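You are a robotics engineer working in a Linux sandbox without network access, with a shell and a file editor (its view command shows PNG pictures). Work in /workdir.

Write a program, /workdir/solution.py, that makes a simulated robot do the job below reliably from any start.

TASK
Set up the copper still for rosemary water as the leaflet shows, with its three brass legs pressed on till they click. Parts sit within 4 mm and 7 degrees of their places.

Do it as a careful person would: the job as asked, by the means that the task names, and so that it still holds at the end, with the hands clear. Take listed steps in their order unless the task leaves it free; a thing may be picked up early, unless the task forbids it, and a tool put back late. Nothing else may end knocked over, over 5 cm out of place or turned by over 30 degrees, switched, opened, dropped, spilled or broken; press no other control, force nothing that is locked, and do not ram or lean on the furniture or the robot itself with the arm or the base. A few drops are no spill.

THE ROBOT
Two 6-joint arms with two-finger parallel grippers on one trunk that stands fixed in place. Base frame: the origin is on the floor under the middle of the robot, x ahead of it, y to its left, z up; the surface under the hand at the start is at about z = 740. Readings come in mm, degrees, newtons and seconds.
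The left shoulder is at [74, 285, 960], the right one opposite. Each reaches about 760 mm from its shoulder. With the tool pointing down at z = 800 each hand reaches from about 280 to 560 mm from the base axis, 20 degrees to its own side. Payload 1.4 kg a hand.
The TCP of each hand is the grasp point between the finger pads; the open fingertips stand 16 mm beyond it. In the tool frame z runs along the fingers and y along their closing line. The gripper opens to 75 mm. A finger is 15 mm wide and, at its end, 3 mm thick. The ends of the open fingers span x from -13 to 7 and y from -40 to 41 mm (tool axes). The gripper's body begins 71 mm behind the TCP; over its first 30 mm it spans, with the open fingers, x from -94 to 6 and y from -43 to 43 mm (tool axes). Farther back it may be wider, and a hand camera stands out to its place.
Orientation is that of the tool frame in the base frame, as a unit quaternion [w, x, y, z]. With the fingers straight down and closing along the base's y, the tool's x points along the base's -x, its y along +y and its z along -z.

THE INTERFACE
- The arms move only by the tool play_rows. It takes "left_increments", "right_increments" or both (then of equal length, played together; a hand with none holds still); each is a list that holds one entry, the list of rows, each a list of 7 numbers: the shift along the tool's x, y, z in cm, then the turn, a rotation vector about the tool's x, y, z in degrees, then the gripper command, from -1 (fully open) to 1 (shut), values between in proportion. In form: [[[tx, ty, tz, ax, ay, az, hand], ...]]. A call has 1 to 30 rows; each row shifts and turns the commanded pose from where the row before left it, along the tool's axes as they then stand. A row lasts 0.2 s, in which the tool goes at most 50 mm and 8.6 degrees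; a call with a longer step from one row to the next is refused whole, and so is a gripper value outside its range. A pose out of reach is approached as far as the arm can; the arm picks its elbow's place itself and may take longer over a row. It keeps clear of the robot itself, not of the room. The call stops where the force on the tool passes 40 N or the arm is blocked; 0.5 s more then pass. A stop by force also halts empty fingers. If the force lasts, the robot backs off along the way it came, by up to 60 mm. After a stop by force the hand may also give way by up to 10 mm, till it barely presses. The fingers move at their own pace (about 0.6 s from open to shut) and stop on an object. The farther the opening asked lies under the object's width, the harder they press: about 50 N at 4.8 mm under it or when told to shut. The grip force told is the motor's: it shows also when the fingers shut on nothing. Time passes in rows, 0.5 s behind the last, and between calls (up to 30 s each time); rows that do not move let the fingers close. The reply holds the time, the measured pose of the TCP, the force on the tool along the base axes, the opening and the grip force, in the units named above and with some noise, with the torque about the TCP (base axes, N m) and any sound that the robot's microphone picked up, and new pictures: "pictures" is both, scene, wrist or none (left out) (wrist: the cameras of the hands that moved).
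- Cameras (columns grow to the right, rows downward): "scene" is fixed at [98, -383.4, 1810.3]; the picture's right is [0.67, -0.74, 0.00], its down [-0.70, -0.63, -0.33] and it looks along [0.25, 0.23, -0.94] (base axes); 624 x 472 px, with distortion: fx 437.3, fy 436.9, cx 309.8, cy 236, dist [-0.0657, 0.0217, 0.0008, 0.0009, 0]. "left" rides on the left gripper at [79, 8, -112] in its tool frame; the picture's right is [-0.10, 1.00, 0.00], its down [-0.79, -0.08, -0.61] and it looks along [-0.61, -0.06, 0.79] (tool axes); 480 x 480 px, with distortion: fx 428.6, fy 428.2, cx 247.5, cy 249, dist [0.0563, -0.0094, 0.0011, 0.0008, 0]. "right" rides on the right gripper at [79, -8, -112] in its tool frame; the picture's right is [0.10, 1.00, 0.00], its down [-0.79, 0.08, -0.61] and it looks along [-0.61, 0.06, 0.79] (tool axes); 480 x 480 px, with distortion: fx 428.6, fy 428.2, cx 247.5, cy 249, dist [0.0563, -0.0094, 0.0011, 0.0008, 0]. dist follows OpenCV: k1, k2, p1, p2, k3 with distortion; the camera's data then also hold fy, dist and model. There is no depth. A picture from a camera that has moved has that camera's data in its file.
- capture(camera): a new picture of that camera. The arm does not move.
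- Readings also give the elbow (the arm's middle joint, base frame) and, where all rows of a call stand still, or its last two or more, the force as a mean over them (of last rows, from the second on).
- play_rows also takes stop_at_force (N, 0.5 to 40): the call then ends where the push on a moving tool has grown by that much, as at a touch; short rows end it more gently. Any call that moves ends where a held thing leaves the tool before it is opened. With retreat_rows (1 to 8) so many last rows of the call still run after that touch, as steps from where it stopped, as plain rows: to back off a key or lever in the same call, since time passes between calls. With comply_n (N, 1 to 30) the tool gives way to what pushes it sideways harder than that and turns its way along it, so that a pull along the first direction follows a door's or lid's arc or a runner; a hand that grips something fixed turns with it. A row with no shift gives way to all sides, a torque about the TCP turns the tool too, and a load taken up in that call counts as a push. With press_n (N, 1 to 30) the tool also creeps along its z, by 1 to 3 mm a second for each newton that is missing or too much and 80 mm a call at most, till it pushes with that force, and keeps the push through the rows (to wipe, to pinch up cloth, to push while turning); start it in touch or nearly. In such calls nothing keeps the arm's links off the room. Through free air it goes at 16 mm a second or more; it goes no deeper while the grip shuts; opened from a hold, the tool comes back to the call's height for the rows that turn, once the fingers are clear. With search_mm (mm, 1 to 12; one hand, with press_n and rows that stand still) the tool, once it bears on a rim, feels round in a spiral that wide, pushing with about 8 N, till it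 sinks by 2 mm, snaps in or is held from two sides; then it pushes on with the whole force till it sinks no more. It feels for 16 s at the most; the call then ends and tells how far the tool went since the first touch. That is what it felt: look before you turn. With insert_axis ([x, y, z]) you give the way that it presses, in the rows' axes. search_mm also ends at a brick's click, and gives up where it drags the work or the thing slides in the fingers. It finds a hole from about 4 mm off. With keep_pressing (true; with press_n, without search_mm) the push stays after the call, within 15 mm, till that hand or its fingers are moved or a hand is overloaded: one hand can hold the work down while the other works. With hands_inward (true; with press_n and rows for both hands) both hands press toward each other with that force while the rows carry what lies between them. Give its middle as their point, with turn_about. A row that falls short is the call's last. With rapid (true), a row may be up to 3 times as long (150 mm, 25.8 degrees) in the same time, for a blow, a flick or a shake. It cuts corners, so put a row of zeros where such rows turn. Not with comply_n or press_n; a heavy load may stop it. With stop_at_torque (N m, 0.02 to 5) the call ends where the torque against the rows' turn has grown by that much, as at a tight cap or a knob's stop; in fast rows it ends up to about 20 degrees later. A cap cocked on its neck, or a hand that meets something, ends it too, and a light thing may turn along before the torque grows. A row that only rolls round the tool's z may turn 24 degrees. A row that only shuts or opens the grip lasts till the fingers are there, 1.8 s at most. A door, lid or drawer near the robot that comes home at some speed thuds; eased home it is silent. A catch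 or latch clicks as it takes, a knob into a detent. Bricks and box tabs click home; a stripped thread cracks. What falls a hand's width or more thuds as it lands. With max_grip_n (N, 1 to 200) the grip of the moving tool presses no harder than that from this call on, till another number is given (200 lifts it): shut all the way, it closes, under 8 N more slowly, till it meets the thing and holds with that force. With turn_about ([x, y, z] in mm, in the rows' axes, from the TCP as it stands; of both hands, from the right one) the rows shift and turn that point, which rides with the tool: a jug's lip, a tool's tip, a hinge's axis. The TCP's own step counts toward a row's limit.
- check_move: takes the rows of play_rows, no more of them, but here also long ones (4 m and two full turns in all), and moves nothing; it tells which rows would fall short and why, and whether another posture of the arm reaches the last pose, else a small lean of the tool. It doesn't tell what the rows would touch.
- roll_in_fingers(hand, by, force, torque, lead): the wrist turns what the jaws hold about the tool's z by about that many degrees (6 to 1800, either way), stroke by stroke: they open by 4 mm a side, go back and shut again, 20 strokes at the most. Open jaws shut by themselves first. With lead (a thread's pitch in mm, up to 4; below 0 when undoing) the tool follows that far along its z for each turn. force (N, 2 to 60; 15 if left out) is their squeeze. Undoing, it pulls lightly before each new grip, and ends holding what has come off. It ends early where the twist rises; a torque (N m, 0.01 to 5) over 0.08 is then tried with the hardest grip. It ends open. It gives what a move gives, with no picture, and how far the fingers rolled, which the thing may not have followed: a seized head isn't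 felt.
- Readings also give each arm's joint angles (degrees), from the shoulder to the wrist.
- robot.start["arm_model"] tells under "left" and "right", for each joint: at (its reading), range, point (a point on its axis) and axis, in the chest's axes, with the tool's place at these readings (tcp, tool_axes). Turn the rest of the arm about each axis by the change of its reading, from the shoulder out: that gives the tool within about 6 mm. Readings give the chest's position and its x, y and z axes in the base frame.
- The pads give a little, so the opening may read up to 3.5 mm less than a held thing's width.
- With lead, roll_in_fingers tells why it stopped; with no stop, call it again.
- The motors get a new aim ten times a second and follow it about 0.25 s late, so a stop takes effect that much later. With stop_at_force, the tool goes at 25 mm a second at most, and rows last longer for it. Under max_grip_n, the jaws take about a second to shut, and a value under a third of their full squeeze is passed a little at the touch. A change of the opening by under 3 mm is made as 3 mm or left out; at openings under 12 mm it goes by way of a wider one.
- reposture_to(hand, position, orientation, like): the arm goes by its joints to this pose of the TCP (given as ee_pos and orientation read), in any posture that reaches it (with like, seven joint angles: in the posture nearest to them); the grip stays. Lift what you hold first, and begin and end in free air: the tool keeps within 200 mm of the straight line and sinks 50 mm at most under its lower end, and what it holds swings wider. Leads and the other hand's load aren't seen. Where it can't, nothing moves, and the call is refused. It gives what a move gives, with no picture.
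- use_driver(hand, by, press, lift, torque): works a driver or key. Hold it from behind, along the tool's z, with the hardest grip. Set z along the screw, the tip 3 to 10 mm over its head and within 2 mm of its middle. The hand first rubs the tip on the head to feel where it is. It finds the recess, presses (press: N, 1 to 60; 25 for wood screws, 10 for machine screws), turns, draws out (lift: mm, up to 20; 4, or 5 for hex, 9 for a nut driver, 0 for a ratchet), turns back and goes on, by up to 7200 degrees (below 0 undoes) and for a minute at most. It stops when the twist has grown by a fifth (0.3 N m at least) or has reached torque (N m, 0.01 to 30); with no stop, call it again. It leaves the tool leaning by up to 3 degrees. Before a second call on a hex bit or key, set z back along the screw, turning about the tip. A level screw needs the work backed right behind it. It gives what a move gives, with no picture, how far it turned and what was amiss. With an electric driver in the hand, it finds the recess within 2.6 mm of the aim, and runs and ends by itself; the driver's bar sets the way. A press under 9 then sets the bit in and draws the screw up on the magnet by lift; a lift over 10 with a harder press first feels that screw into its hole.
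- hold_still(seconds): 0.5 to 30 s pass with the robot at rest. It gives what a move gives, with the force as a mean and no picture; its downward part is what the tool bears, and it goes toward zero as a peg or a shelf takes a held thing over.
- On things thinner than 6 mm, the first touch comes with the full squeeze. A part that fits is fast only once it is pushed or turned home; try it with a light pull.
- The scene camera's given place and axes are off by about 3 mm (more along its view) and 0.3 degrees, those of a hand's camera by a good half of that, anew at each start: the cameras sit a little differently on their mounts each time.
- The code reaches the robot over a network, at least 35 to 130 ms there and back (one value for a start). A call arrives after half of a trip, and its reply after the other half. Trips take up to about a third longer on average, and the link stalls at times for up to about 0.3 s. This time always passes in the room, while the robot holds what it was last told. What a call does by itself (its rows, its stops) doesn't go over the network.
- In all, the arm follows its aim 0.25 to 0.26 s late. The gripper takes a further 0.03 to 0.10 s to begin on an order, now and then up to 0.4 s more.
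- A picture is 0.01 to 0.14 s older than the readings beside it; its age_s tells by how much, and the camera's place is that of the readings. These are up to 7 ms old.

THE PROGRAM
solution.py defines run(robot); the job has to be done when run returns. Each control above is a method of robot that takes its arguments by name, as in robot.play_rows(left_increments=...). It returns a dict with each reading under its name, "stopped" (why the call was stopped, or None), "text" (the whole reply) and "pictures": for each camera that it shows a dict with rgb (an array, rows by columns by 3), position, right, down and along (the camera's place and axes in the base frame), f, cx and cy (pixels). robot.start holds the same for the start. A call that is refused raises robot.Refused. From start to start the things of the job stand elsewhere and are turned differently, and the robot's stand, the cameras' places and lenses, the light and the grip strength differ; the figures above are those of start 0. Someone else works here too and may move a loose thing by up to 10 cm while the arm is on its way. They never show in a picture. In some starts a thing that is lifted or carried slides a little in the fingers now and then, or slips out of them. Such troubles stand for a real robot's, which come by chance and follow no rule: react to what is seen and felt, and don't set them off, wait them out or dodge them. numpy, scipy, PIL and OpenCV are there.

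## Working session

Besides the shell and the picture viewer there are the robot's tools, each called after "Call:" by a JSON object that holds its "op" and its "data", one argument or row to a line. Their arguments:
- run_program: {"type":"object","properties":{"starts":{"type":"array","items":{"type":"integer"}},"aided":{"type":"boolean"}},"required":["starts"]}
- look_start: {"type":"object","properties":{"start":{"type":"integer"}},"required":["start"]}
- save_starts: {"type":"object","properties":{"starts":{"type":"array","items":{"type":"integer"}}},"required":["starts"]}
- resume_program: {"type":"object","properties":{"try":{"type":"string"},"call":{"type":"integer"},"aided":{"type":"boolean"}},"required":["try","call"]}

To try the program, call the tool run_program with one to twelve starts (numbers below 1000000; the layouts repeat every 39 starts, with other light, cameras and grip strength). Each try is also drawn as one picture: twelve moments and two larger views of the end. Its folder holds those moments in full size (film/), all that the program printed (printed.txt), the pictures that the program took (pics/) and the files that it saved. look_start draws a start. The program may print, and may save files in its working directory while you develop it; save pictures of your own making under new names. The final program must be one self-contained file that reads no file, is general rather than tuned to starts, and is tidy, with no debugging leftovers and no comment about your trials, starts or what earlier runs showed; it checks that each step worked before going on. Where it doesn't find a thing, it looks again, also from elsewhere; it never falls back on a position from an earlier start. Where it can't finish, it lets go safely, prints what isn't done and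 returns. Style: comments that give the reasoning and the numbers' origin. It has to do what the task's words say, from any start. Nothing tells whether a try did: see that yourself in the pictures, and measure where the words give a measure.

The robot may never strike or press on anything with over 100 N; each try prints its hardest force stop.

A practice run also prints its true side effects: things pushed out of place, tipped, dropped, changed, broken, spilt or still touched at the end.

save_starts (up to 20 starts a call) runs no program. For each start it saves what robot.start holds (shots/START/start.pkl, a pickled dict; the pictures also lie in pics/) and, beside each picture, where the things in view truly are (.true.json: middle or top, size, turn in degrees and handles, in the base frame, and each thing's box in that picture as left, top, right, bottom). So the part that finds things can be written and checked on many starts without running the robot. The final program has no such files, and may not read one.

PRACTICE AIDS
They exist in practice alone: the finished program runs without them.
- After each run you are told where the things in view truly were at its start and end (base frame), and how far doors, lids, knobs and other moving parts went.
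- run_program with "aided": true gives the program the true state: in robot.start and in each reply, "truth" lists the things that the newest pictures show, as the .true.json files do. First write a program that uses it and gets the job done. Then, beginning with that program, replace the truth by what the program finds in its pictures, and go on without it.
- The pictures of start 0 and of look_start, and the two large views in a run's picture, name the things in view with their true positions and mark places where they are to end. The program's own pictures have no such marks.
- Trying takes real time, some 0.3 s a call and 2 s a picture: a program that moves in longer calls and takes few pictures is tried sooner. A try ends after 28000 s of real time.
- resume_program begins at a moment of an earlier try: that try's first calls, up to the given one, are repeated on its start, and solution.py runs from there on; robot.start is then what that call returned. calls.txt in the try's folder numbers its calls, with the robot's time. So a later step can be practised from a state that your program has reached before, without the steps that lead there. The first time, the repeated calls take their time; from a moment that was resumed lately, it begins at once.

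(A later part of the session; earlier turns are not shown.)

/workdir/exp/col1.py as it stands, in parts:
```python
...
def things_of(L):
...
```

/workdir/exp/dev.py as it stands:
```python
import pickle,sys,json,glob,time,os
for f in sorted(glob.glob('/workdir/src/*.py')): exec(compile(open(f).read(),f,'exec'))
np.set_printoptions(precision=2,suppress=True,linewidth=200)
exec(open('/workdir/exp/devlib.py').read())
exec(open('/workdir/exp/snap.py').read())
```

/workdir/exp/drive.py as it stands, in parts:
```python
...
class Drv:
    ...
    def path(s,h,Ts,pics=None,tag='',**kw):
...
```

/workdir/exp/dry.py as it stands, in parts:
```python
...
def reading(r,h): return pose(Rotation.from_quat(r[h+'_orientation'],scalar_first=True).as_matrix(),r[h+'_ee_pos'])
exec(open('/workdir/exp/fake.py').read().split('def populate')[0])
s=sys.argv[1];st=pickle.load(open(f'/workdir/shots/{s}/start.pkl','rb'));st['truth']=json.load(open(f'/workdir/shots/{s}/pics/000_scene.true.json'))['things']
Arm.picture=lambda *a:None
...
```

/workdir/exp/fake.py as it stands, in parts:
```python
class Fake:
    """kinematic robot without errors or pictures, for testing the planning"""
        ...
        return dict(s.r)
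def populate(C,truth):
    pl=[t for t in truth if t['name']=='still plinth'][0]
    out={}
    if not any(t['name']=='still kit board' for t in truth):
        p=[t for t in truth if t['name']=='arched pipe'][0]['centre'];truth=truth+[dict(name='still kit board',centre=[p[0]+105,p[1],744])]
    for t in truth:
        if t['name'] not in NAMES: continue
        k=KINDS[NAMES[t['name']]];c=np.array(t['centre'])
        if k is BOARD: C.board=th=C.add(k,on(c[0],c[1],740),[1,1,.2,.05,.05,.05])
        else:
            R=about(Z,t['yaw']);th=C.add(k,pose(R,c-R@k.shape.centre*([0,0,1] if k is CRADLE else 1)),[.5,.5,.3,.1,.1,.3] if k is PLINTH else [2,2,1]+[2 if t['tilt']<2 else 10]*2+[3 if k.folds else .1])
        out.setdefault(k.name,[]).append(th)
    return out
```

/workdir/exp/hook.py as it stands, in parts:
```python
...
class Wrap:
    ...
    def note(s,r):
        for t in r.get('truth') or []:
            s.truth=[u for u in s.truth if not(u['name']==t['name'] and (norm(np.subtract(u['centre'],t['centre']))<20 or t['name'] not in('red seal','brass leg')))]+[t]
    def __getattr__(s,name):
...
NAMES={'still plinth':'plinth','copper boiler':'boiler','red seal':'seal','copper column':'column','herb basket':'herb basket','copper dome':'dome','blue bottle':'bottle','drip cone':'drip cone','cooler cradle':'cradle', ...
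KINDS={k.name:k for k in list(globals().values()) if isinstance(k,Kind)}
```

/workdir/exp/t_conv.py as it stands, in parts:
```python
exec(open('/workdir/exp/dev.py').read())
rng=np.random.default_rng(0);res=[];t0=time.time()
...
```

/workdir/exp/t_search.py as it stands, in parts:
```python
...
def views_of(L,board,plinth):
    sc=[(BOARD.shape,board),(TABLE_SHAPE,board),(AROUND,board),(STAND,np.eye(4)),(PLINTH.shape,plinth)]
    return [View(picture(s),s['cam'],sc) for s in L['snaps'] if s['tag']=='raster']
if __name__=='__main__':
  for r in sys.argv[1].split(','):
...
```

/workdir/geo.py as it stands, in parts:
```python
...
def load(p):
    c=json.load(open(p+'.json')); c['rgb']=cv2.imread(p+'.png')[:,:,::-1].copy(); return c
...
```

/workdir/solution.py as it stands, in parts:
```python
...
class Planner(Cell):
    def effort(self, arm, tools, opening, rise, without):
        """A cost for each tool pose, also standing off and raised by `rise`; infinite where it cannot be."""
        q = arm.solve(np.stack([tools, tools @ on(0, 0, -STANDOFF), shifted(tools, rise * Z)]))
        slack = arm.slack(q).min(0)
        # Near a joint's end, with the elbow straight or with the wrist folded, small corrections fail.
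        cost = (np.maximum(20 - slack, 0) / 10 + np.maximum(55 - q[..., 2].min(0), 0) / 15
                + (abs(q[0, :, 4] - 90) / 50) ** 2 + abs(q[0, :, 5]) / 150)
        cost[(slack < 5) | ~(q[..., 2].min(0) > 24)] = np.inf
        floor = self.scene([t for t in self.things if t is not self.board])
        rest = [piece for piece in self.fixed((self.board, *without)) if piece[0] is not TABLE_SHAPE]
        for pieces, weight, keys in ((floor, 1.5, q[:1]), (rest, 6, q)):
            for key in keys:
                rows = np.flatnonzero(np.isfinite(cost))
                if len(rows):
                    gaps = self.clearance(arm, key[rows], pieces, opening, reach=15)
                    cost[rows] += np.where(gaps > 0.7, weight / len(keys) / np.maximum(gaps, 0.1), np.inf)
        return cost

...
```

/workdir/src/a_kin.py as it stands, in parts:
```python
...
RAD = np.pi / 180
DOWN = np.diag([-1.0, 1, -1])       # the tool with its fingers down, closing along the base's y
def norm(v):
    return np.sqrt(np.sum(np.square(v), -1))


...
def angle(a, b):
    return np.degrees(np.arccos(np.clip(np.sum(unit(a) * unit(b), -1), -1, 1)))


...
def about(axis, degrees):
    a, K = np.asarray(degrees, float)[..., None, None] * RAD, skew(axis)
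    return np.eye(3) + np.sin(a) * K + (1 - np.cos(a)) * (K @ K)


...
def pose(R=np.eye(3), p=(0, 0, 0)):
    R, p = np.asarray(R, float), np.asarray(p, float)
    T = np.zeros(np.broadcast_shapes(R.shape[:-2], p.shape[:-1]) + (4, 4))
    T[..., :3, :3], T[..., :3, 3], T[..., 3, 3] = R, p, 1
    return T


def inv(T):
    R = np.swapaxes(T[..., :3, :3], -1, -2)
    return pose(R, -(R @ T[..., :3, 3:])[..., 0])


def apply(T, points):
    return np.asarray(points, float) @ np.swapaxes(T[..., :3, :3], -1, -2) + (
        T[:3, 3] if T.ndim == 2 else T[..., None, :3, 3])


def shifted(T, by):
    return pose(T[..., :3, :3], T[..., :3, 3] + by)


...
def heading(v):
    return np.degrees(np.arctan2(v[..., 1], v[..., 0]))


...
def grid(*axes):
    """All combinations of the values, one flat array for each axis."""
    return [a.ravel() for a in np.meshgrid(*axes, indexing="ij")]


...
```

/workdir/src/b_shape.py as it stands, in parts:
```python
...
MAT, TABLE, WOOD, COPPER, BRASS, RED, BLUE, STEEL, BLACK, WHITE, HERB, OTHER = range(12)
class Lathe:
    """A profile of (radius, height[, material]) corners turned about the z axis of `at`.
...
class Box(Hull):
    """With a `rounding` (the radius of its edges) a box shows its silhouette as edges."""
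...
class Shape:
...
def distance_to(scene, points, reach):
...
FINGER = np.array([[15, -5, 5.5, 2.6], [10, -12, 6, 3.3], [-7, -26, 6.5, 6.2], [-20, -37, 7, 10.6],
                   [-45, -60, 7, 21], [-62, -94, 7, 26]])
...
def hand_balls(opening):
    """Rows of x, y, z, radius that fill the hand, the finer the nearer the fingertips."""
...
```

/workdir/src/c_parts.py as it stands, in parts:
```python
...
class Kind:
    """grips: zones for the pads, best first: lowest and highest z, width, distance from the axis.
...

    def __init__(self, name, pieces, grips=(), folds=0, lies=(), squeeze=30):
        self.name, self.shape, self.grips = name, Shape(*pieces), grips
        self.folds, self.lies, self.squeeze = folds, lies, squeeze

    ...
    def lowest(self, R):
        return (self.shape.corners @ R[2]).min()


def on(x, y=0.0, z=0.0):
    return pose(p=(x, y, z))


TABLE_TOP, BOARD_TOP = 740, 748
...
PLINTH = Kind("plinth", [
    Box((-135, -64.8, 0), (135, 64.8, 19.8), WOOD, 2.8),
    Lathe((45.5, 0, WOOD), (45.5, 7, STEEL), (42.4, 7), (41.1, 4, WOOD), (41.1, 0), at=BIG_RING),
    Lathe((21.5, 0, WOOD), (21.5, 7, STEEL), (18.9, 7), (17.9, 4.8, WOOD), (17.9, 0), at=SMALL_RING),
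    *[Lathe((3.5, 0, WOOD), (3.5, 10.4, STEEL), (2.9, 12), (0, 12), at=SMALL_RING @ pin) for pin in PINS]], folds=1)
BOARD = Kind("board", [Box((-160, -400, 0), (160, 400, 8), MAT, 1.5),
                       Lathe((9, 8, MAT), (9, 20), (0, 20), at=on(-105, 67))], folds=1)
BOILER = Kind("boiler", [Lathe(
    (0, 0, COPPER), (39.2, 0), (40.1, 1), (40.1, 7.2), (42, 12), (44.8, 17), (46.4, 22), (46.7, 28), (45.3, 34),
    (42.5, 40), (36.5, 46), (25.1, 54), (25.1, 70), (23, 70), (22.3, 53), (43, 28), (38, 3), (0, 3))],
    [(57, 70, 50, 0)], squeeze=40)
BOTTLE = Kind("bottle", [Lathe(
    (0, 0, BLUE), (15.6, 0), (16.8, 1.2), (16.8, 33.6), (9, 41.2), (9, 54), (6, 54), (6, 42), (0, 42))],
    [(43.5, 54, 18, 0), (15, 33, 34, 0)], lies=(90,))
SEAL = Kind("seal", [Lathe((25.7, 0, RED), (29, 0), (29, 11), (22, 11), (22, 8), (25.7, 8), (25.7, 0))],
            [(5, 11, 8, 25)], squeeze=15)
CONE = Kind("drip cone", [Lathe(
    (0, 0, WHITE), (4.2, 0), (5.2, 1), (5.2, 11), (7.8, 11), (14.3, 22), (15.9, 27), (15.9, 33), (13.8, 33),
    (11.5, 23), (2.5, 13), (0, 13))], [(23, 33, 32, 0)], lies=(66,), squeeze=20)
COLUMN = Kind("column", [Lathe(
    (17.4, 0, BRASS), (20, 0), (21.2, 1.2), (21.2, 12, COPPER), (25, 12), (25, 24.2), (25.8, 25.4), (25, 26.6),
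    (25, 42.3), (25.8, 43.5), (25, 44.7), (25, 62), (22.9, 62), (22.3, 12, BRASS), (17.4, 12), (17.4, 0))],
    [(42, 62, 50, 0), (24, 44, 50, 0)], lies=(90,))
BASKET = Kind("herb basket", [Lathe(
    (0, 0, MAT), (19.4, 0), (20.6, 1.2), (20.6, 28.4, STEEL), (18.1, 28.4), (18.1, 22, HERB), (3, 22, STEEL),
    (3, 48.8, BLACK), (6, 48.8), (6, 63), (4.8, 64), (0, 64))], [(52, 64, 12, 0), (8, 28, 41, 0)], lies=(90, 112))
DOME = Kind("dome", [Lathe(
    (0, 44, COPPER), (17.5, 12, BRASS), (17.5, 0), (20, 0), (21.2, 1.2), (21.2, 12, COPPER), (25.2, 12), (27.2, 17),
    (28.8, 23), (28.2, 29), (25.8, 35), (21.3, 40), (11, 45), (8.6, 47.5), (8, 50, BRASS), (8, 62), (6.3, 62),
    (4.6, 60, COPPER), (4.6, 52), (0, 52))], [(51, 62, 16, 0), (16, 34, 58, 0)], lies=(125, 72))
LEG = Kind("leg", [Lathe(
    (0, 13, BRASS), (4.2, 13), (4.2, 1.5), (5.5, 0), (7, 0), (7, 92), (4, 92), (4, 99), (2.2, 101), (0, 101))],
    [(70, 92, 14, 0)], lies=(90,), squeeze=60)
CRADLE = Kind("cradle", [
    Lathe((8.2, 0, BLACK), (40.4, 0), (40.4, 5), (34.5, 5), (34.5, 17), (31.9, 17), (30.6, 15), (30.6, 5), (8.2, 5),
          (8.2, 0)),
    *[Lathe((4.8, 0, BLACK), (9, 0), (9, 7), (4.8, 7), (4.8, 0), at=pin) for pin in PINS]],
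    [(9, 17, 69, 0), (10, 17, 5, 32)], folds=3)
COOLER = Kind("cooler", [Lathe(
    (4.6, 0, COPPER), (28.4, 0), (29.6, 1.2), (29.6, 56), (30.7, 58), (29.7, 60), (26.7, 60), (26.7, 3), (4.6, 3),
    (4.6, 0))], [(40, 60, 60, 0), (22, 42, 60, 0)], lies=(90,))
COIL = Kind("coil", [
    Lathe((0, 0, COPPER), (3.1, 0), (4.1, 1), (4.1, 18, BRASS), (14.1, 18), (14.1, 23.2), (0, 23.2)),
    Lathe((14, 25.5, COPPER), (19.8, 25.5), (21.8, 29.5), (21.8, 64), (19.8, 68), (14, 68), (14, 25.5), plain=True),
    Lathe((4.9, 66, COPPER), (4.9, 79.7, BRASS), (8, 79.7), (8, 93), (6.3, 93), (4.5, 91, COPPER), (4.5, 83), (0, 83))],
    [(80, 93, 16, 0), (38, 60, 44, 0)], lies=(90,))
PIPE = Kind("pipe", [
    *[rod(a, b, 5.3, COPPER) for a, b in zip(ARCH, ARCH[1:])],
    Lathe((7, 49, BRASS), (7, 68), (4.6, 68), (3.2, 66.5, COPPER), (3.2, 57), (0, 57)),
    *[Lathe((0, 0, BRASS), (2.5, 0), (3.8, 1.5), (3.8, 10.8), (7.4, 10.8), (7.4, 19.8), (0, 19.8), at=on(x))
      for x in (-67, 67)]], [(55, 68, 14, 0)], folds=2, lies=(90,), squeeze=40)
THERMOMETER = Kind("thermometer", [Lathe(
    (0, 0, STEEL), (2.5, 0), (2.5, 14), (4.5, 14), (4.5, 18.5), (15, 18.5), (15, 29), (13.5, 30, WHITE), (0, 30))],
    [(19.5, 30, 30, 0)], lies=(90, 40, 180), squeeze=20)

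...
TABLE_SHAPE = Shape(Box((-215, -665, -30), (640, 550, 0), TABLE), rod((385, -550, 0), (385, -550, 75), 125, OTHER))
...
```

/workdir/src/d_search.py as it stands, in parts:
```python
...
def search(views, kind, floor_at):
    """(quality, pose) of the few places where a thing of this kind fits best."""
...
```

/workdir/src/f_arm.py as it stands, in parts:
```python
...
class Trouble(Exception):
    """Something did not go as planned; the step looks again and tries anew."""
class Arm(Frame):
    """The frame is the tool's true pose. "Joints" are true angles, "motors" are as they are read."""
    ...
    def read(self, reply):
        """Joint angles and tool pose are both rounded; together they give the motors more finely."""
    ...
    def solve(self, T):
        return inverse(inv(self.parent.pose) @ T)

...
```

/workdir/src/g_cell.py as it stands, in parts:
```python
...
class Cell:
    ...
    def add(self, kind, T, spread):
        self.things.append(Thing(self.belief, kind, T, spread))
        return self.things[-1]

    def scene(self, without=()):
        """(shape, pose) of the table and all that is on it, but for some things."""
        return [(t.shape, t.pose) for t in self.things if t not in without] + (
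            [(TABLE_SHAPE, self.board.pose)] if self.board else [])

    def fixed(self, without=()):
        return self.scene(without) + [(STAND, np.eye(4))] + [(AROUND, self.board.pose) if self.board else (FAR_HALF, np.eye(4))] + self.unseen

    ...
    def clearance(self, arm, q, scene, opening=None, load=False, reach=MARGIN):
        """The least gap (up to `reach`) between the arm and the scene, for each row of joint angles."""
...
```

```bash
cd /workdir; cat > src/h_plan.py <<'E'


# ----------------------------------------------------------------------------------------------
# Choosing hand and grasp. A grasp is a pose of the tool in the part's frame; each is tried at all
# TURNS about the part's axis, where the part is and where it is to go.
# ----------------------------------------------------------------------------------------------
TURNS = pose(about(Z, np.arange(0, 360, 15)))
STANDOFF = 45       # mm back along the fingers, from where a grasp begins and where it ends
PAD = np.array([(x, 0, z) for z in np.arange(-5, 15.1) for x in np.arange(-22, 6.1)
                if np.interp(-z, -FINGER[:, 0], FINGER[:, 1]) <= x])


class Grasp:
    """The pads reach down to the foot of a zone and lie evenly about the part's axis (or its wall)."""

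    def __init__(self, kind, zone, pitch):
        low, top, self.width, self.offset = zone
        self.gape = min(self.width + 16, Arm.OPEN)      # 8 mm off each side: several times the arm's error
        self.loose = min(self.width + 8, Arm.OPEN)      # enough to let go
        R = about(Y, -pitch) @ DOWN
        pad = PAD @ R.T
        bearing = pad[pad[:, 2] - pad[:, 2].min() <= top - low]
        self.tools = TURNS @ pose(R, (-bearing[:, 0].mean(), self.offset, low - pad[:, 2].min()))
        self.fits = np.ones(len(TURNS), bool)           # only the pads may touch the part
        for opening, back in ((self.width + 5, 0), (self.gape, 0), (self.gape, 15), (self.gape, 30)):
            balls = hand_balls(round(opening))
            gaps = distance_to([(kind.shape, np.eye(4))], apply(self.tools @ on(0, 0, -back), balls[:, :3]), 40)
            self.fits &= np.all(gaps - balls[:, 3] > np.where(balls[:, 3] < 12, 1, 4), 1)
        # From a little off upright the hand's camera sees the part and its seat best.
        self.cost = abs(pitch - 15) / 50 + 0.7 * (pitch < 0) + 0.7 * kind.grips.index(zone)
        self.pitch = pitch


@functools.lru_cache(maxsize=None)
def grasps(kind):
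    every = (Grasp(kind, zone, pitch) for zone in kind.grips for pitch in (*range(-75, 0, 15), *range(0, 106, 10)))
    return [grasp for grasp in every if grasp.fits.any()]


class Planner(Cell):
    def effort(self, arm, tools, opening, rise, without):
        """A cost for each tool pose, also standing off and raised by `rise`; infinite where it cannot be."""
        q = arm.solve(np.stack([tools, tools @ on(0, 0, -STANDOFF), shifted(tools, rise * Z)]))
        slack = arm.slack(q).min(0)
        # Near a joint's end, with the elbow straight or with the wrist folded, small corrections fail.
        cost = (np.maximum(20 - slack, 0) / 10 + np.maximum(55 - q[..., 2].min(0), 0) / 15
                + (abs(q[0, :, 4] - 90) / 50) ** 2 + abs(q[0, :, 5]) / 150)
        cost[(slack < 5) | ~(q[..., 2].min(0) > 24)] = np.inf
        floor = self.scene([t for t in self.things if t is not self.board])
        rest = [piece for piece in self.fixed((self.board, *without)) if piece[0] is not TABLE_SHAPE]
        for pieces, weight, keys in ((floor, 1.5, q[:1]), (rest, 6, q)):
            for key in keys:
                rows = np.flatnonzero(np.isfinite(cost))
                if len(rows):
                    gaps = self.clearance(arm, key[rows], pieces, opening, reach=15)
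                    cost[rows] += np.where(gaps > 0.7, weight / len(keys) / np.maximum(gaps, 0.1), np.inf)
        return cost

    def efforts(self, arm, thing, T, rise, placing):
        """The cost of each grasp at each turn, were the thing at T."""
        every = grasps(thing.kind)
        openings = np.array([grasp.loose if placing else grasp.gape for grasp in every])
        tools, cost = np.array([grasp.tools for grasp in every]), np.full((len(every), len(TURNS)), np.inf)
        for opening in set(openings):
            rows = np.array([grasp.fits for grasp in every]) & (openings == opening)[:, None]
            cost[rows] = self.effort(arm, T @ tools[rows], opening, rise, (thing,))
        return cost + np.array([grasp.cost for grasp in every])[:, None] / 2
E
cat > exp/t_plan.py <<'E'
exec(open('/workdir/exp/dev.py').read());exec(open('/workdir/exp/fake.py').read().split('def populate')[0])
def truth_of(s):
    T={}
    fs=glob.glob(f'/workdir/shots/{s}/pics/*.true.json')
    out=[]
    for f in fs:
        for t in json.load(open(f))['things']:
            if t['name'] in NAMES and not any(u['name']==t['name'] and norm(np.subtract(u['centre'],t['centre']))<20 for u in out): out.append(t)
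    if os.path.exists(f'/workdir/runs/013_start{s}'):
        for t in load(f'013_start{s}')['truth']:
            if t['name'] in NAMES and not any(u['name']==t['name'] and norm(np.subtract(u['centre'],t['centre']))<20 for u in out): out.append(t)
    return out
def world(s,flip=1):
    st=pickle.load(open(f'/workdir/shots/{s}/start.pkl','rb'));C=Planner(Fake(st));C.unseen=[];T=truth_of(s)
    p=[t for t in T if t['name']=='arched pipe'][0]['centre'];C.board=C.add(BOARD,on(p[0]+105,p[1],740),[1]*6)
    T=[t for t in T if t['name'] not in('brass leg','still kit board')]+[dict(name='brass leg',centre=[p[0]+80,p[1]-y,798.5],tilt=0,yaw=0) for y in (190,236,282)]
    for t in T:
        k=KINDS[NAMES[t['name']]];R=about(Z,t['yaw']+(flip<0 and t['tilt']>30)*180)@about(X,t['tilt']);c=np.array(t['centre'],float)
        th=C.add(k,pose(R,c-R@(k.shape.centre*([0,0,1] if k is CRADLE else 1))),[1]*6);th.tilt=t['tilt']
    return C
SEATS=[(BOILER,-68,0,20,7),(BOTTLE,66,0,20,7),(SEAL,-68,0,82,8),(CONE,66,0,63,11),(COLUMN,-68,0,81,12),(BASKET,-68,0,93,50),(SEAL,-68,0,135,22),(DOME,-68,0,134,23),
 *[(LEG,66+46*np.cos(a*RAD),46*np.sin(a*RAD),20,12) for a in (0,120,240)],(CRADLE,66,0,112,9),(COOLER,66,0,117,12),(COIL,66,0,102,75),(PIPE,-1,0,185,11),(THERMOMETER,-1,0,239,14)]
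if __name__=='__main__':
  for s in eval(sys.argv[1]):
    C=world(s);P=[t for t in C.things if t.kind is PLINTH][0];done=[];out=[];t0=time.time()
    for k,x,y,z,d in SEATS:
        c=[t for t in C.things if t.kind is k and t not in done]
        if not c: th=C.add(k,np.eye(4),[1]*6);out.append(k.name[:4]+' ?')
        else:
            best=[]
            for th in c:
              for a in C.arms:
                A=C.efforts(a,th,th.pose,30,False);B=C.efforts(a,th,P.pose@on(x,y,z),d+18,True)
                n=24//k.folds if k.folds else 1
                tot=A.reshape(len(A),-1,n).min(1)+B.reshape(len(A),-1,n).min(1);g=np.unravel_index(tot.argmin(),tot.shape)[0]
                best.append((tot.min(),a.side[0],grasps(k)[g],th,A.min(),B.min()))
            b=min(best,key=lambda b:b[0]);th=b[3]
            out.append('%s%s %.1f%s%d%s'%(k.name[:4],'*' if th.tilt>30 else '',b[0],b[1],b[2].pitch,'' if b[0]<7 else str([(x[1],round(x[4],1),round(x[5],1)) for x in best]).replace('np.float64','')))
        th.local=P.pose@on(x,y,z);done.append(th)
    print(s,' | '.join(o for o in out if len(sys.argv)>2 or '[' in o or '*' in o or float((o.split(' ')[-1].replace('l','r').split('r')[0]).replace('?','0'))>5),'%.0fs'%(time.time()-t0),flush=True)
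E
export OMP_NUM_THREADS=1; python exp/t_plan.py '[15,37]' all;  python exp/t_plan.py 'range(0,20)' > /tmp/o1 & python exp/t_plan.py 'range(20,39)' >/tmp/o2; wait; cat /tmp/o1 /tmp/o2
```

```text
15 boil 1.1l20 | bott 1.1r10 | seal 1.6l20 | drip 1.2r10 | colu 1.3l30 | herb 1.4l30 | seal 1.7l30 | dome 1.3l30 | leg 1.1r20 | leg 1.2r20 | leg 1.1r20 | crad 1.4r20 | cool 1.4r30 | coil 1.4r30 | pipe 1.7r40 | ther 1.6r40 3s
37 boil 1.9l60 | bott 1.6l40 | seal 2.3l60 | drip 2.0l60 | colu 2.4l60 | herb 1.8r50 | seal 2.1r50 | dome 1.9r60 | leg 1.8r50 | leg 1.6r40 | leg 2.0r50 | crad 2.5r50 | cool 2.1r50 | coil 2.0r60 | pipe 2.1r60 | ther 2.8r60 2s
0  3s
1 colu* 2.8l60 2s
2  2s
3 colu* 5.7l-60 2s
4  2s
5  2s
6 colu* infl-75[('l', (inf), (0.6)), ('r', (inf), (0.6))] 2s
7 colu* 6.3l-45 | dome* infl-75[('l', (2.6), (0.9)), ('r', (inf), (0.7))] 2s
8  2s
9 colu* 4.4l60 2s
10 dome* 5.8l80 2s
11  2s
12  2s
13  2s
14 bott* infl-75[('l', (inf), (0.9)), ('r', (1.4), (0.6))] | dome* 4.7l80 2s
15  2s
16  2s
17  2s
18  2s
19  2s
20  3s
21  2s
22  3s
23 coil* 2.8r60 2s
24 ther 6.3r-45 2s
25 bott* infl-75[('l', (inf), (0.6)), ('r', (inf), (0.6))] 2s
26  2s
27 colu* 3.5l50 | ther* infl-75[('l', (inf), (0.8)), ('r', (inf), (0.8))] 2s
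28  2s
29  3s
30 colu* infl-75[('l', (inf), (0.9)), ('r', (inf), (0.7))] 2s
31 colu* 2.9l60 2s
32  2s
33 colu* 7.8l90[('l', (2.3), (0.6)), ('r', (inf), (0.6))] | ther 5.2r-30 3s
34 colu* 3.3l50 2s
35 drip* infl-75[('l', (inf), (0.6)), ('r', (inf), (0.6))] | coil* 2.4r50 | ther* 2.3r40 2s
36 colu* 4.4l-45 | dome* infl-75[('l', (inf), (0.6)), ('r', (inf), (0.6))] 2s
37  2s
38 coil* 5.2r90 2s
```

```bash
cd /workdir; cat > exp/t_lying.py <<'E'
exec(open('/workdir/exp/t_search.py').read().split("if __name__=='__main__':\n  for r")[0])
ims=[]
for r in '1,3,7,14,23,27,30,35,36,38'.split(','):
    L=load('013_start'+r);th=things_of(L);board=[T for k,T,_ in th if k is BOARD][0];plinth=[T for k,T,_ in th if k is PLINTH][0]
    V=views_of(L,board,plinth)
    floor=lambda p:748 if abs(p[0]-board[0,3])<160 and abs(p[1]-board[1,3])<400 else 740
    for t in L['truth']:
        if t['name'] in NAMES and t['tilt']>25:
            k=KINDS[NAMES[t['name']]];F=[f for f in sorted(search(V,k,floor),key=lambda f:-f[0]) if norm(apply(f[1],k.shape.centre)-t['centre'])<25]
            if not F: print(r,k.name,'not found',t['centre']);continue
            q,T=F[0];print(r,k.name,'q %.2f'%q,'rel',np.round(np.array(t['centre'])-board[:3,3]),'tilt %.0f/%.0f'%(angle(T[:3,2],Z),t['tilt']),'heading %.0f yaw %.0f diff %.0f'%(heading(T[:3,2]),t['yaw'],(heading(T[:3,2])-t['yaw'])%360),['%.2f'%f[0] for f in F[1:]])
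E
export OMP_NUM_THREADS=1; python exp/t_lying.py; python - <<'E'
import json,glob
for s in range(39):
    for t in json.load(open(f'/workdir/shots/{s}/pics/000_scene.true.json'))['things']:
        if t.get('tilt',0)>25 and s in (6,10,24,25,31,33,34): print(s,t['name'],t['centre'],t['yaw'],t['tilt'])
E
```

```text
1 column q 0.76 rel [ 53. 480.  25.] tilt 90/90 heading 98 yaw 8 diff 90 []
3 column q 0.68 rel [240. 323.  25.] tilt 90/90 heading 0 yaw -89 diff 89 ['0.43']
7 column q 0.64 rel [242. 315.  25.] tilt 90/90 heading -1 yaw -90 diff 89 ['0.48']
7 dome q 0.65 rel [ 32. 492.  24.] tilt 124/125 heading 111 yaw -109 diff 220 ['0.29']
14 dome q 0.64 rel [ -5. 492.  24.] tilt 124/125 heading 122 yaw 9 diff 113 ['0.33']
14 bottle q 0.66 rel [-199. -229.   17.] tilt 90/90 heading -178 yaw 90 diff 92 ['0.45', '0.42', '0.27', '0.26']
23 coil q 0.62 rel [  54. -383.   29.] tilt 89/90 heading 67 yaw 157 diff 270 []
27 column q 0.72 rel [ -3. 481.  25.] tilt 89/90 heading 85 yaw -5 diff 90 []
27 thermometer q 0.55 rel [ -31. -330.   23.] tilt 88/90 heading 148 yaw -122 diff 270 ['0.48']
30 column q 0.63 rel [236. 343.  25.] tilt 90/90 heading -1 yaw 90 diff 269 ['0.48']
35 drip cone q 0.54 rel [ -56. -280.   19.] tilt 66/66 heading -84 yaw 136 diff 140 ['0.35', '0.27']
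35 coil q 0.53 rel [ -57. -353.   29.] tilt 83/89 heading 84 yaw 172 diff 272 []
35 thermometer q 0.51 rel [  64. -400.   13.] tilt 34/35 heading 97 yaw -24 diff 121 ['0.39', '0.37', '0.37', '0.35']
36 column q 0.67 rel [241. 350.  25.] tilt 90/90 heading 2 yaw -88 diff 90 ['0.43', '0.35']
36 dome q 0.60 rel [-116.  510.   24.] tilt 125/125 heading -4 yaw -117 diff 113 ['0.38']
38 coil q 0.59 rel [ -72. -464.   21.] tilt 89/90 heading -97 yaw -6 diff 269 []
6 copper column [644.0, 316.0, 765.0] 102.0 90
10 copper dome [485.0, 529.0, 764.0] -150.0 124
25 blue bottle [211.0, 79.0, 757.0] 94.0 90
31 copper column [574.0, 338.0, 765.0] -15.0 90
33 copper column [490.0, 393.0, 765.0] 180.0 90
34 copper column [388.0, 526.0, 765.0] 2.0 90
```

```bash
cd /workdir; python - <<'E'
s=open('src/h_plan.py').read()
s=s.replace("for pitch in (*range(-75, 0, 15), *range(0, 106, 10)))","for pitch in (\n        *range(-135, 0, 15), *range(0, 100, 10), *range(105, 151, 15)))")
s=s.replace("self.cost = abs(pitch - 15) / 50 +","self.cost = min(abs(pitch - 15), 75) / 50 +")
s+='''
    def floor_at(self, point):
        inside = np.all(abs(apply(inv(self.board.pose), point)[:2]) < BOARD.shape.high[:2])
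        return BOARD_TOP if inside else TABLE_TOP

    def spots(self, thing):
        """Poses on free parts of the board where a thing can be put down, to be grasped anew."""
        kind = thing.kind
        points = apply(self.board.pose, np.stack(grid(np.arange(-120, 121, 20), np.arange(-360, 361, 20), [30]), 1))
        room = distance_to(self.scene((thing, self.board))[:-1], points, 90) - kind.shape.radius
        room = np.minimum(room, distance_to([(HOLDERS, self.board.pose)], points - 15 * Z, 90) - kind.shape.radius)
        turns = [np.eye(3)] * kind.stands + [about(Z, yaw) @ about(X, tilt) for tilt in kind.lies[:1]
                                             for yaw in range(0, 360, 45)]
        for _ in range(6):
            best = points[room.argmax()]
            if room.max() < 12:
                break
            room[norm(points - best) < 110] = 0
            for R in turns:
                yield pose(R, np.r_[(best - R @ kind.shape.centre)[:2], BOARD_TOP - kind.lowest(R)])

    def plan(self, thing, seat, rise, shunned=()):
        """The first leg of the cheapest way to the seat: cost, arm, grasp, turn, and the pose to bring it to."""
        alike = len(TURNS) // thing.kind.folds if thing.kind.folds else 1
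        places, tables = [thing.pose, seat], []
        for more in ((), self.spots(thing)):
            places += more
            for i in range(len(tables), len(places)):
                tables.append([self.efforts(arm, thing, places[i], rise if i == 1 else 30, i == 1) for arm in self.arms])
                for a, g in shunned if i == 0 else ():
                    tables[0][a][g] += 2
            # By place, arm, grasp and class of turns: turns between which the part looks alike count as one.
            costs = np.array(tables).reshape(len(places), 2, len(tables[0][0]), -1, alike).min(3)
            legs = np.array([(start + costs).min((1, 2, 3)) for start in costs]) + 3
            totals, before = dijkstra(np.where(np.isfinite(legs), legs, 0), indices=0, return_predecessors=True)
            if totals[1] < 8:
                break
        if before[1] < 0:
            raise Trouble(f"no hand can bring the {thing.kind.name} to its place")
        goal = 1
        while before[goal]:
            goal = before[goal]
        a, g, c = np.unravel_index((costs[0] + costs[goal]).argmin(), costs[0].shape)
        turn, end = (c + alike * tables[i][a][g, c::alike].argmin() for i in (0, goal))
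        return totals[1], self.arms[a], grasps(thing.kind)[g], turn, (None if goal == 1 else places[goal])
'''
open('src/h_plan.py','w').write(s)
s=open('src/c_parts.py').read()
s=s.replace("lies=(), squeeze=30):","lies=(), squeeze=30, stands=True):").replace("self.folds, self.lies, self.squeeze = folds, lies, squeeze","self.folds, self.lies, self.squeeze, self.stands = folds, lies, squeeze, stands")
s=s.replace("lies=(66,), squeeze=20)","lies=(66,), squeeze=20, stands=False)").replace("(38, 60, 44, 0)], lies=(90,))","(38, 60, 44, 0)], lies=(90,), stands=False)").replace("lies=(90,), squeeze=40)\nTHERM","lies=(90,), squeeze=40, stands=False)\nTHERM").replace("lies=(90, 40, 180), squeeze=20)","lies=(90, 40, 180), squeeze=20, stands=False)")
s=s.replace('''BOARD = Kind("board", [Box((-160, -400, 0), (160, 400, 8), MAT, 1.5),
                       Lathe((9, 8, MAT), (9, 20), (0, 20), at=on(-105, 67))], folds=1)
''','''HOLDERS = Shape(*[Lathe((outer, 8, MAT), (outer, top), (inner, top), (inner, 8), at=on(x, y))
                  for x, y, inner, outer, top in ((-105, 67, 4.5, 8, 20), (-105, -67, 4.5, 8, 20), (-110, -265, 6, 10, 20), (-100, -330, 5, 9, 20), (-20, -340, 3, 8, 20))])
BOARD = Kind("board", [Box((-160, -400, 0), (160, 400, 8), MAT, 1.5), *HOLDERS.lathes], folds=1)
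''')
open('src/c_parts.py','w').write(s)
E
cat > exp/t_plan2.py <<'E'
exec(open('/workdir/exp/t_plan.py').read().split("if __name__")[0])
CASES=[(1,COLUMN,[98]),(3,COLUMN,[0]),(6,COLUMN,[12]),(7,COLUMN,[0]),(7,DOME,[111]),(9,COLUMN,[78]),(10,DOME,[60,90,120]),(14,DOME,[122]),(14,BOTTLE,[182]),(23,COIL,[67]),(25,BOTTLE,[184]),(27,COLUMN,[85]),(27,THERMOMETER,[148]),(30,COLUMN,[0]),(31,COLUMN,[75]),(33,COLUMN,[90]),(34,COLUMN,[92]),(35,CONE,[-84]),(35,COIL,[84]),(35,THERMOMETER,[97]),(36,COLUMN,[2]),(36,DOME,[-4]),(38,COIL,[-97]),(24,THERMOMETER,[0]),(33,THERMOMETER,[0])]
for s,k,hs in eval(sys.argv[1]):
  for h in hs:
    C=world(s);P=[t for t in C.things if t.kind is PLINTH][0];done=[];t0=time.time()
    for kk,x,y,z,d in SEATS:
        c=[t for t in C.things if t.kind is kk and t not in done];th=c[0] if c else C.add(kk,np.eye(4),[1]*6)
        if kk is k: break
        th.local=P.pose@on(x,y,z);done.append(th)
    c=th.middle;R=about(Z,h+90)@about(X,th.tilt);th.local=pose(R,c-R@k.shape.centre);out=[]
    th.local[2,3]=max(th.local[2,3],740-k.lowest(R))
    for i in range(4):
        try: cost,arm,g,turn,goal=C.plan(th,P.pose@on(x,y,z),d+18)
        except Trouble as e: out.append('NO '+str([C.efforts(a,th,th.pose,30,False).min().round(1) for a in C.arms]));break
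        out.append('%.1f %s p%d w%d -> %s'%(cost,arm.side[0],g.pitch,g.width,'seat' if goal is None else '%s T%.0f h%.0f'%(goal[:2,3].round(),angle(goal[:3,2],Z),heading(goal[:3,2]))))
        if goal is None: break
        th.local=goal
    print(s,k.name,c.round(),h,' | '.join(out),'%.0fs'%(time.time()-t0),flush=True)
E
export OMP_NUM_THREADS=1; python exp/t_plan2.py 'CASES[:12]' > /tmp/o1 2>&1 & python exp/t_plan2.py 'CASES[12:]' >/tmp/o2 2>&1; wait; cat /tmp/o1 /tmp/o2
```

```text
1 column [461. 390. 765.] 98 5.7 l p60 w50 -> seat 0s
3 column [598. 183. 765.] 0 11.8 l p120 w50 -> [327.  80.] T90 h-0 | 5.7 l p80 w50 -> seat 2s
6 column [644. 316. 765.] 12 12.6 l p120 w50 -> [ 288. -219.] T90 h-90 | 5.6 r p50 w50 -> seat 3s
7 column [700. 175. 765.] 0 13.3 l p135 w50 -> [436. 242.] T90 h-45 | 5.7 l p80 w50 -> seat 2s
7 dome [490. 352. 764.] 111 7.5 l p80 w58 -> seat 0s
9 column [668. 443. 765.] 78 14.4 l p135 w50 -> [446.  22.] T90 h-45 | 6.1 r p80 w50 -> seat 2s
10 dome [485. 529. 764.] 60 14.0 l p135 w58 -> [338. 335.] T125 h90 | 7.0 l p80 w58 -> seat 2s
10 dome [485. 529. 764.] 90 10.7 l p90 w58 -> seat 2s
10 dome [485. 529. 764.] 120 8.8 l p80 w58 -> seat 2s
14 dome [453. 402. 764.] 122 7.6 l p80 w58 -> seat 0s
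14 bottle [ 259. -319.  757.] 182 14.3 r p-105 w34 -> [ 338. -223.] T90 h-90 | 6.2 r p70 w18 -> seat 2s
23 coil [ 462. -373.  769.] 67 5.8 r p60 w16 -> seat 0s
25 bottle [211.  79. 757.] 184 NO [np.float64(inf), np.float64(inf)] 2s
27 column [405. 491. 765.] 85 5.7 l p70 w50 -> seat 0s
27 thermometer [ 377. -320.  763.] 148 13.9 r p-105 w30 -> [ 408. -215.] T90 h-90 | 6.0 r p60 w30 -> seat 1s
30 column [694. 303. 765.] 0 12.3 l p135 w50 -> [367. 100.] T90 h-0 | 5.7 l p80 w50 -> seat 2s
31 column [574. 338. 765.] 75 10.1 l p90 w50 -> seat 2s
33 column [490. 393. 765.] 90 10.8 l p90 w50 -> seat 3s
34 column [388. 526. 765.] 92 5.7 l p70 w50 -> seat 0s
35 drip cone [ 302. -220.  759.] -84 NO [np.float64(inf), np.float64(inf)] 1s
35 coil [ 301. -293.  769.] 84 5.4 r p50 w16 -> seat 0s
35 thermometer [ 422. -340.  753.] 97 5.5 r p40 w30 -> seat 0s
36 column [599. 260. 765.] 2 11.2 l p120 w50 -> [307. 210.] T90 h-0 | 5.4 l p70 w50 -> seat 3s
36 dome [242. 420. 764.] -4 7.4 l p80 w58 -> seat 0s
38 coil [ 336. -554.  761.] -97 8.2 r p90 w16 -> seat 2s
24 thermometer [ 204. -430.  763.] 0 9.5 r p-45 w30 -> seat 1s
33 thermometer [ 210. -381.  763.] 0 8.2 r p-30 w30 -> seat 1s
```

```bash
cd /workdir; python - <<'E'
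s=open('src/h_plan.py').read()
s=s.replace("def __init__(self, kind, zone, pitch):","def __init__(self, kind, zone, pitch, shallow):")
s=s.replace("self.tools = TURNS @ pose(R, (-bearing[:, 0].mean(), self.offset, low - pad[:, 2].min()))","self.tools = TURNS @ pose(R, (-bearing[:, 0].mean(), self.offset, low - pad[:, 2].min()))\n        self.tools = shifted(self.tools, TURNS[:, :3, 0] * -shallow * np.sign(pitch))")
s=s.replace("+ 0.7 * kind.grips.index(zone)","+ 0.7 * kind.grips.index(zone) + shallow / 5")
s=s.replace('''    every = (Grasp(kind, zone, pitch) for zone in kind.grips for pitch in (
        *range(-135, 0, 15), *range(0, 100, 10), *range(105, 151, 15)))
''','''    every = [Grasp(kind, zone, pitch, shallow) for zone in kind.grips
             for pitch in (*range(-135, 0, 15), *range(0, 100, 10), *range(105, 151, 15))
             for shallow in ((0, 5) if abs(pitch) >= 45 and kind.lies else (0,))]
''')
open('src/h_plan.py','w').write(s)
E
cat >> exp/t_plan2.py <<'E'
    if len(sys.argv)>2:
        for a in C.arms:
            rows=[]
            for g in grasps(k):
                for t in np.flatnonzero(g.fits):
                    tool=th.pose@g.tools[t];q=a.solve(np.stack([tool,tool@on(0,0,-45),shifted(tool,30*Z)]));sl=a.slack(q).min()
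                    if sl<-3: continue
                    sc=C.fixed((th,));cl=[C.clearance(a,q,[p],g.gape,reach=15).min() for p in sc];i=int(np.argmin(cl))
                    rows.append((min(min(cl),sl-4),g.pitch,g.width,t,sl,min(cl),([x.kind.name for x in C.things if x is not th]+['table','stand','around'])[i],q[0].round()))
            for r in sorted(rows,key=lambda r:-r[0])[:5]: print('   ',a.side,'p%d w%d t%d slack %.0f gap %.1f %s'%r[1:7],r[7])
E
python exp/t_plan2.py '[CASES[10],CASES[17]]' d
```

```text
25 bottle [211.  79. 757.] 184 NO [np.float64(inf), np.float64(inf)] 4s
    left p-105 w18 t7 slack 38 gap -3.4 stand [-42.  25. 137.  17. 111. -44.]
    left p-105 w18 t6 slack 44 gap -3.4 stand [-48.  30. 126.  33. 102. -51.]
    left p120 w34 t16 slack 0 gap -3.4 table [-56.  50.  94.  75. 102. 116.]
    left p-105 w18 t5 slack 29 gap -4.4 stand [-52.  39. 113.  49.  94. -57.]
    left p120 w34 t16 slack 0 gap -7.7 table [-56.  51.  95.  74. 102. 117.]
    right p-105 w18 t7 slack 3 gap -3.4 stand [65. 64. 62. 74. 84. 62.]
    right p-105 w18 t6 slack 28 gap -3.4 stand [63. 52. 84. 52. 77. 58.]
    right p-105 w18 t5 slack 49 gap -4.4 stand [ 60.  44. 102.  31.  69.  54.]
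    right p-90 w34 t6 slack 37 gap -10.7 stand [64. 47. 90. 43. 90. 60.]
    right p-90 w18 t6 slack 39 gap -13.0 stand [68. 44. 95. 41. 90. 64.]
35 drip cone [ 302. -220.  759.] -84 NO [np.float64(inf), np.float64(inf)] 2s
    left p90 w32 t20 slack 49 gap -1.3 leg [-74.  68.  53.  30.  65.  11.]
    left p105 w32 t20 slack 62 gap -1.5 leg [-73.  57.  82.  -4.  69.  17.]
    left p120 w32 t19 slack 61 gap -2.8 leg [-66.  52.  97. -25.  92.  18.]
    left p105 w32 t19 slack 63 gap -3.8 leg [-68.  56.  79.   4.  86.  16.]
    left p120 w32 t19 slack 60 gap -4.2 leg [-66.  54.  96. -25.  92.  18.]
    right p60 w32 t16 slack 21 gap 0.6 leg [  1.  37. 114.  56.  83.  97.]
    right p50 w32 t16 slack 25 gap 0.6 leg [ -4.  37. 116.  53.  76.  93.]
    right p50 w32 t17 slack 32 gap 0.2 leg [ -5.  29. 128.  38.  76.  86.]
    right p60 w32 t17 slack 27 gap -0.1 leg [  1.  27. 127.  39.  84.  91.]
    right p60 w32 t20 slack 12 gap -0.1 leg [ -2.   8. 163. -16.  78.  70.]
```

```bash
cd /workdir; sed -i 's/for r in sorted(rows,key=lambda r:-r\[0\])\[:5\]/for r in sorted([r for r in rows if eval(sys.argv[2])],key=lambda r:-r[0])[:5]/' exp/t_plan2.py; python exp/t_plan2.py '[CASES[10]]' 'r[1]<=-105 and r[2]==34'; python - <<'E'
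exec(open('/workdir/exp/dev.py').read())
for k in KINDS.values():
    if k.grips: print(k.name,{w:sorted({g.pitch for g in grasps(k) if g.width==w}) for w in {g.width for g in grasps(k)}})
E
```

```text
25 bottle [211.  79. 757.] 184 NO [np.float64(inf), np.float64(inf)] 4s
    left p-105 w34 t7 slack 44 gap -9.6 pipe [-38.  28. 132.  22. 111. -40.]
    left p-105 w34 t5 slack 27 gap -13.3 pipe [-48.  41. 108.  52.  93. -54.]
    left p-105 w34 t8 slack 35 gap -14.0 stand [-32.  27. 140.   7. 123. -33.]
    left p-120 w34 t6 slack 28 gap -14.3 pipe [-39.  44. 109.  50. 110. -39.]
    left p-105 w34 t7 slack 44 gap -14.4 pipe [-38.  29. 132.  21. 111. -40.]
    right p-105 w34 t5 slack 45 gap -13.3 pipe [56. 47. 96. 35. 69. 51.]
    right p-120 w34 t6 slack 6 gap -14.3 pipe [56. 67. 61. 71. 67. 48.]
    right p-105 w34 t7 slack -2 gap -14.4 pipe [62. 69. 54. 78. 85. 59.]
    right p-105 w34 t6 slack 25 gap -14.7 pipe [60. 56. 78. 55. 78. 55.]
    right p-105 w34 t6 slack 24 gap -14.7 pipe [60. 55. 78. 56. 78. 55.]
boiler {50: [-75, -60, -45, -30, -15, 0, 10, 20, 30, 40, 50, 60, 70, 80, 90, 105, 120]}
bottle {18: [-105, -90, -75, -60, -45, -30, -15, 0, 10, 20, 30, 40, 50, 60, 70, 80, 90, 105, 120, 135], 34: [-135, -120, -105, -90, -75, -60, -45, -30, -15, 0, 10, 20, 30, 40, 50, 60, 70, 80, 90, 105, 120, 135, 150]}
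seal {8: [0, 10, 20, 30, 40, 50, 60, 70]}
drip cone {32: [-135, -120, -105, -90, -75, -60, -45, -30, -15, 0, 10, 20, 30, 40, 50, 60, 70, 80, 90, 105, 120, 135, 150]}
column {50: [-135, -120, -105, -90, -75, -60, -45, -30, -15, 0, 10, 20, 30, 40, 50, 60, 70, 80, 90, 105, 120, 135, 150]}
herb basket {41: [-135, -120, -105, -90, -75, -60, -45, -30, -15, 0, 10, 20, 30, 40, 50, 60, 70, 80, 90, 105, 120, 135, 150], 12: [-105, -90, -75, -60, -45, -30, -15, 0, 10, 20, 30, 40, 50, 60, 70, 80, 90, 105, 120, 135]}
dome {16: [-90, -75, -60, -45, -30, -15, 0, 10, 20, 30, 40, 50, 60, 70, 80, 90, 105, 120], 58: [-135, -120, -105, -90, -75, -60, -45, -30, -15, 0, 10, 20, 30, 40, 50, 60, 70, 80, 90, 105, 120, 135, 150]}
leg {14: [-120, -105, -90, -75, -60, -45, -30, -15, 0, 10, 20, 30, 40, 50, 60, 70, 80, 90, 105, 120, 135, 150]}
cradle {5: [-15, 0, 10, 20, 30, 40, 50, 60, 70], 69: [-60, -45, -30, -15, 0, 10, 20, 30, 40, 50, 60, 70, 80, 90, 105]}
cooler {60: [-135, -120, -105, -90, -75, -60, -45, -30, -15, 0, 10, 20, 30, 40, 50, 60, 70, 80, 90, 105, 120, 135, 150]}
coil {16: [-90, -75, -60, -45, -30, -15, 0, 10, 20, 30, 40, 50, 60, 70, 80, 90, 105, 120, 135], 44: [-135, -120, -105, -90, -75, -60, -45, -30, -15, 0, 10, 20, 30, 40, 50, 60, 70, 80, 90, 105, 120, 135, 150]}
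pipe {14: [-105, -90, -75, -60, -45, -30, -15, 0, 10, 20, 30, 40, 50, 60, 70, 80, 90, 105, 120, 135]}
thermometer {30: [-135, -120, -105, -90, -75, -60, -45, -30, -15, 0, 10, 20, 30, 40, 50, 60, 70, 80, 90, 105, 120, 135, 150]}
```

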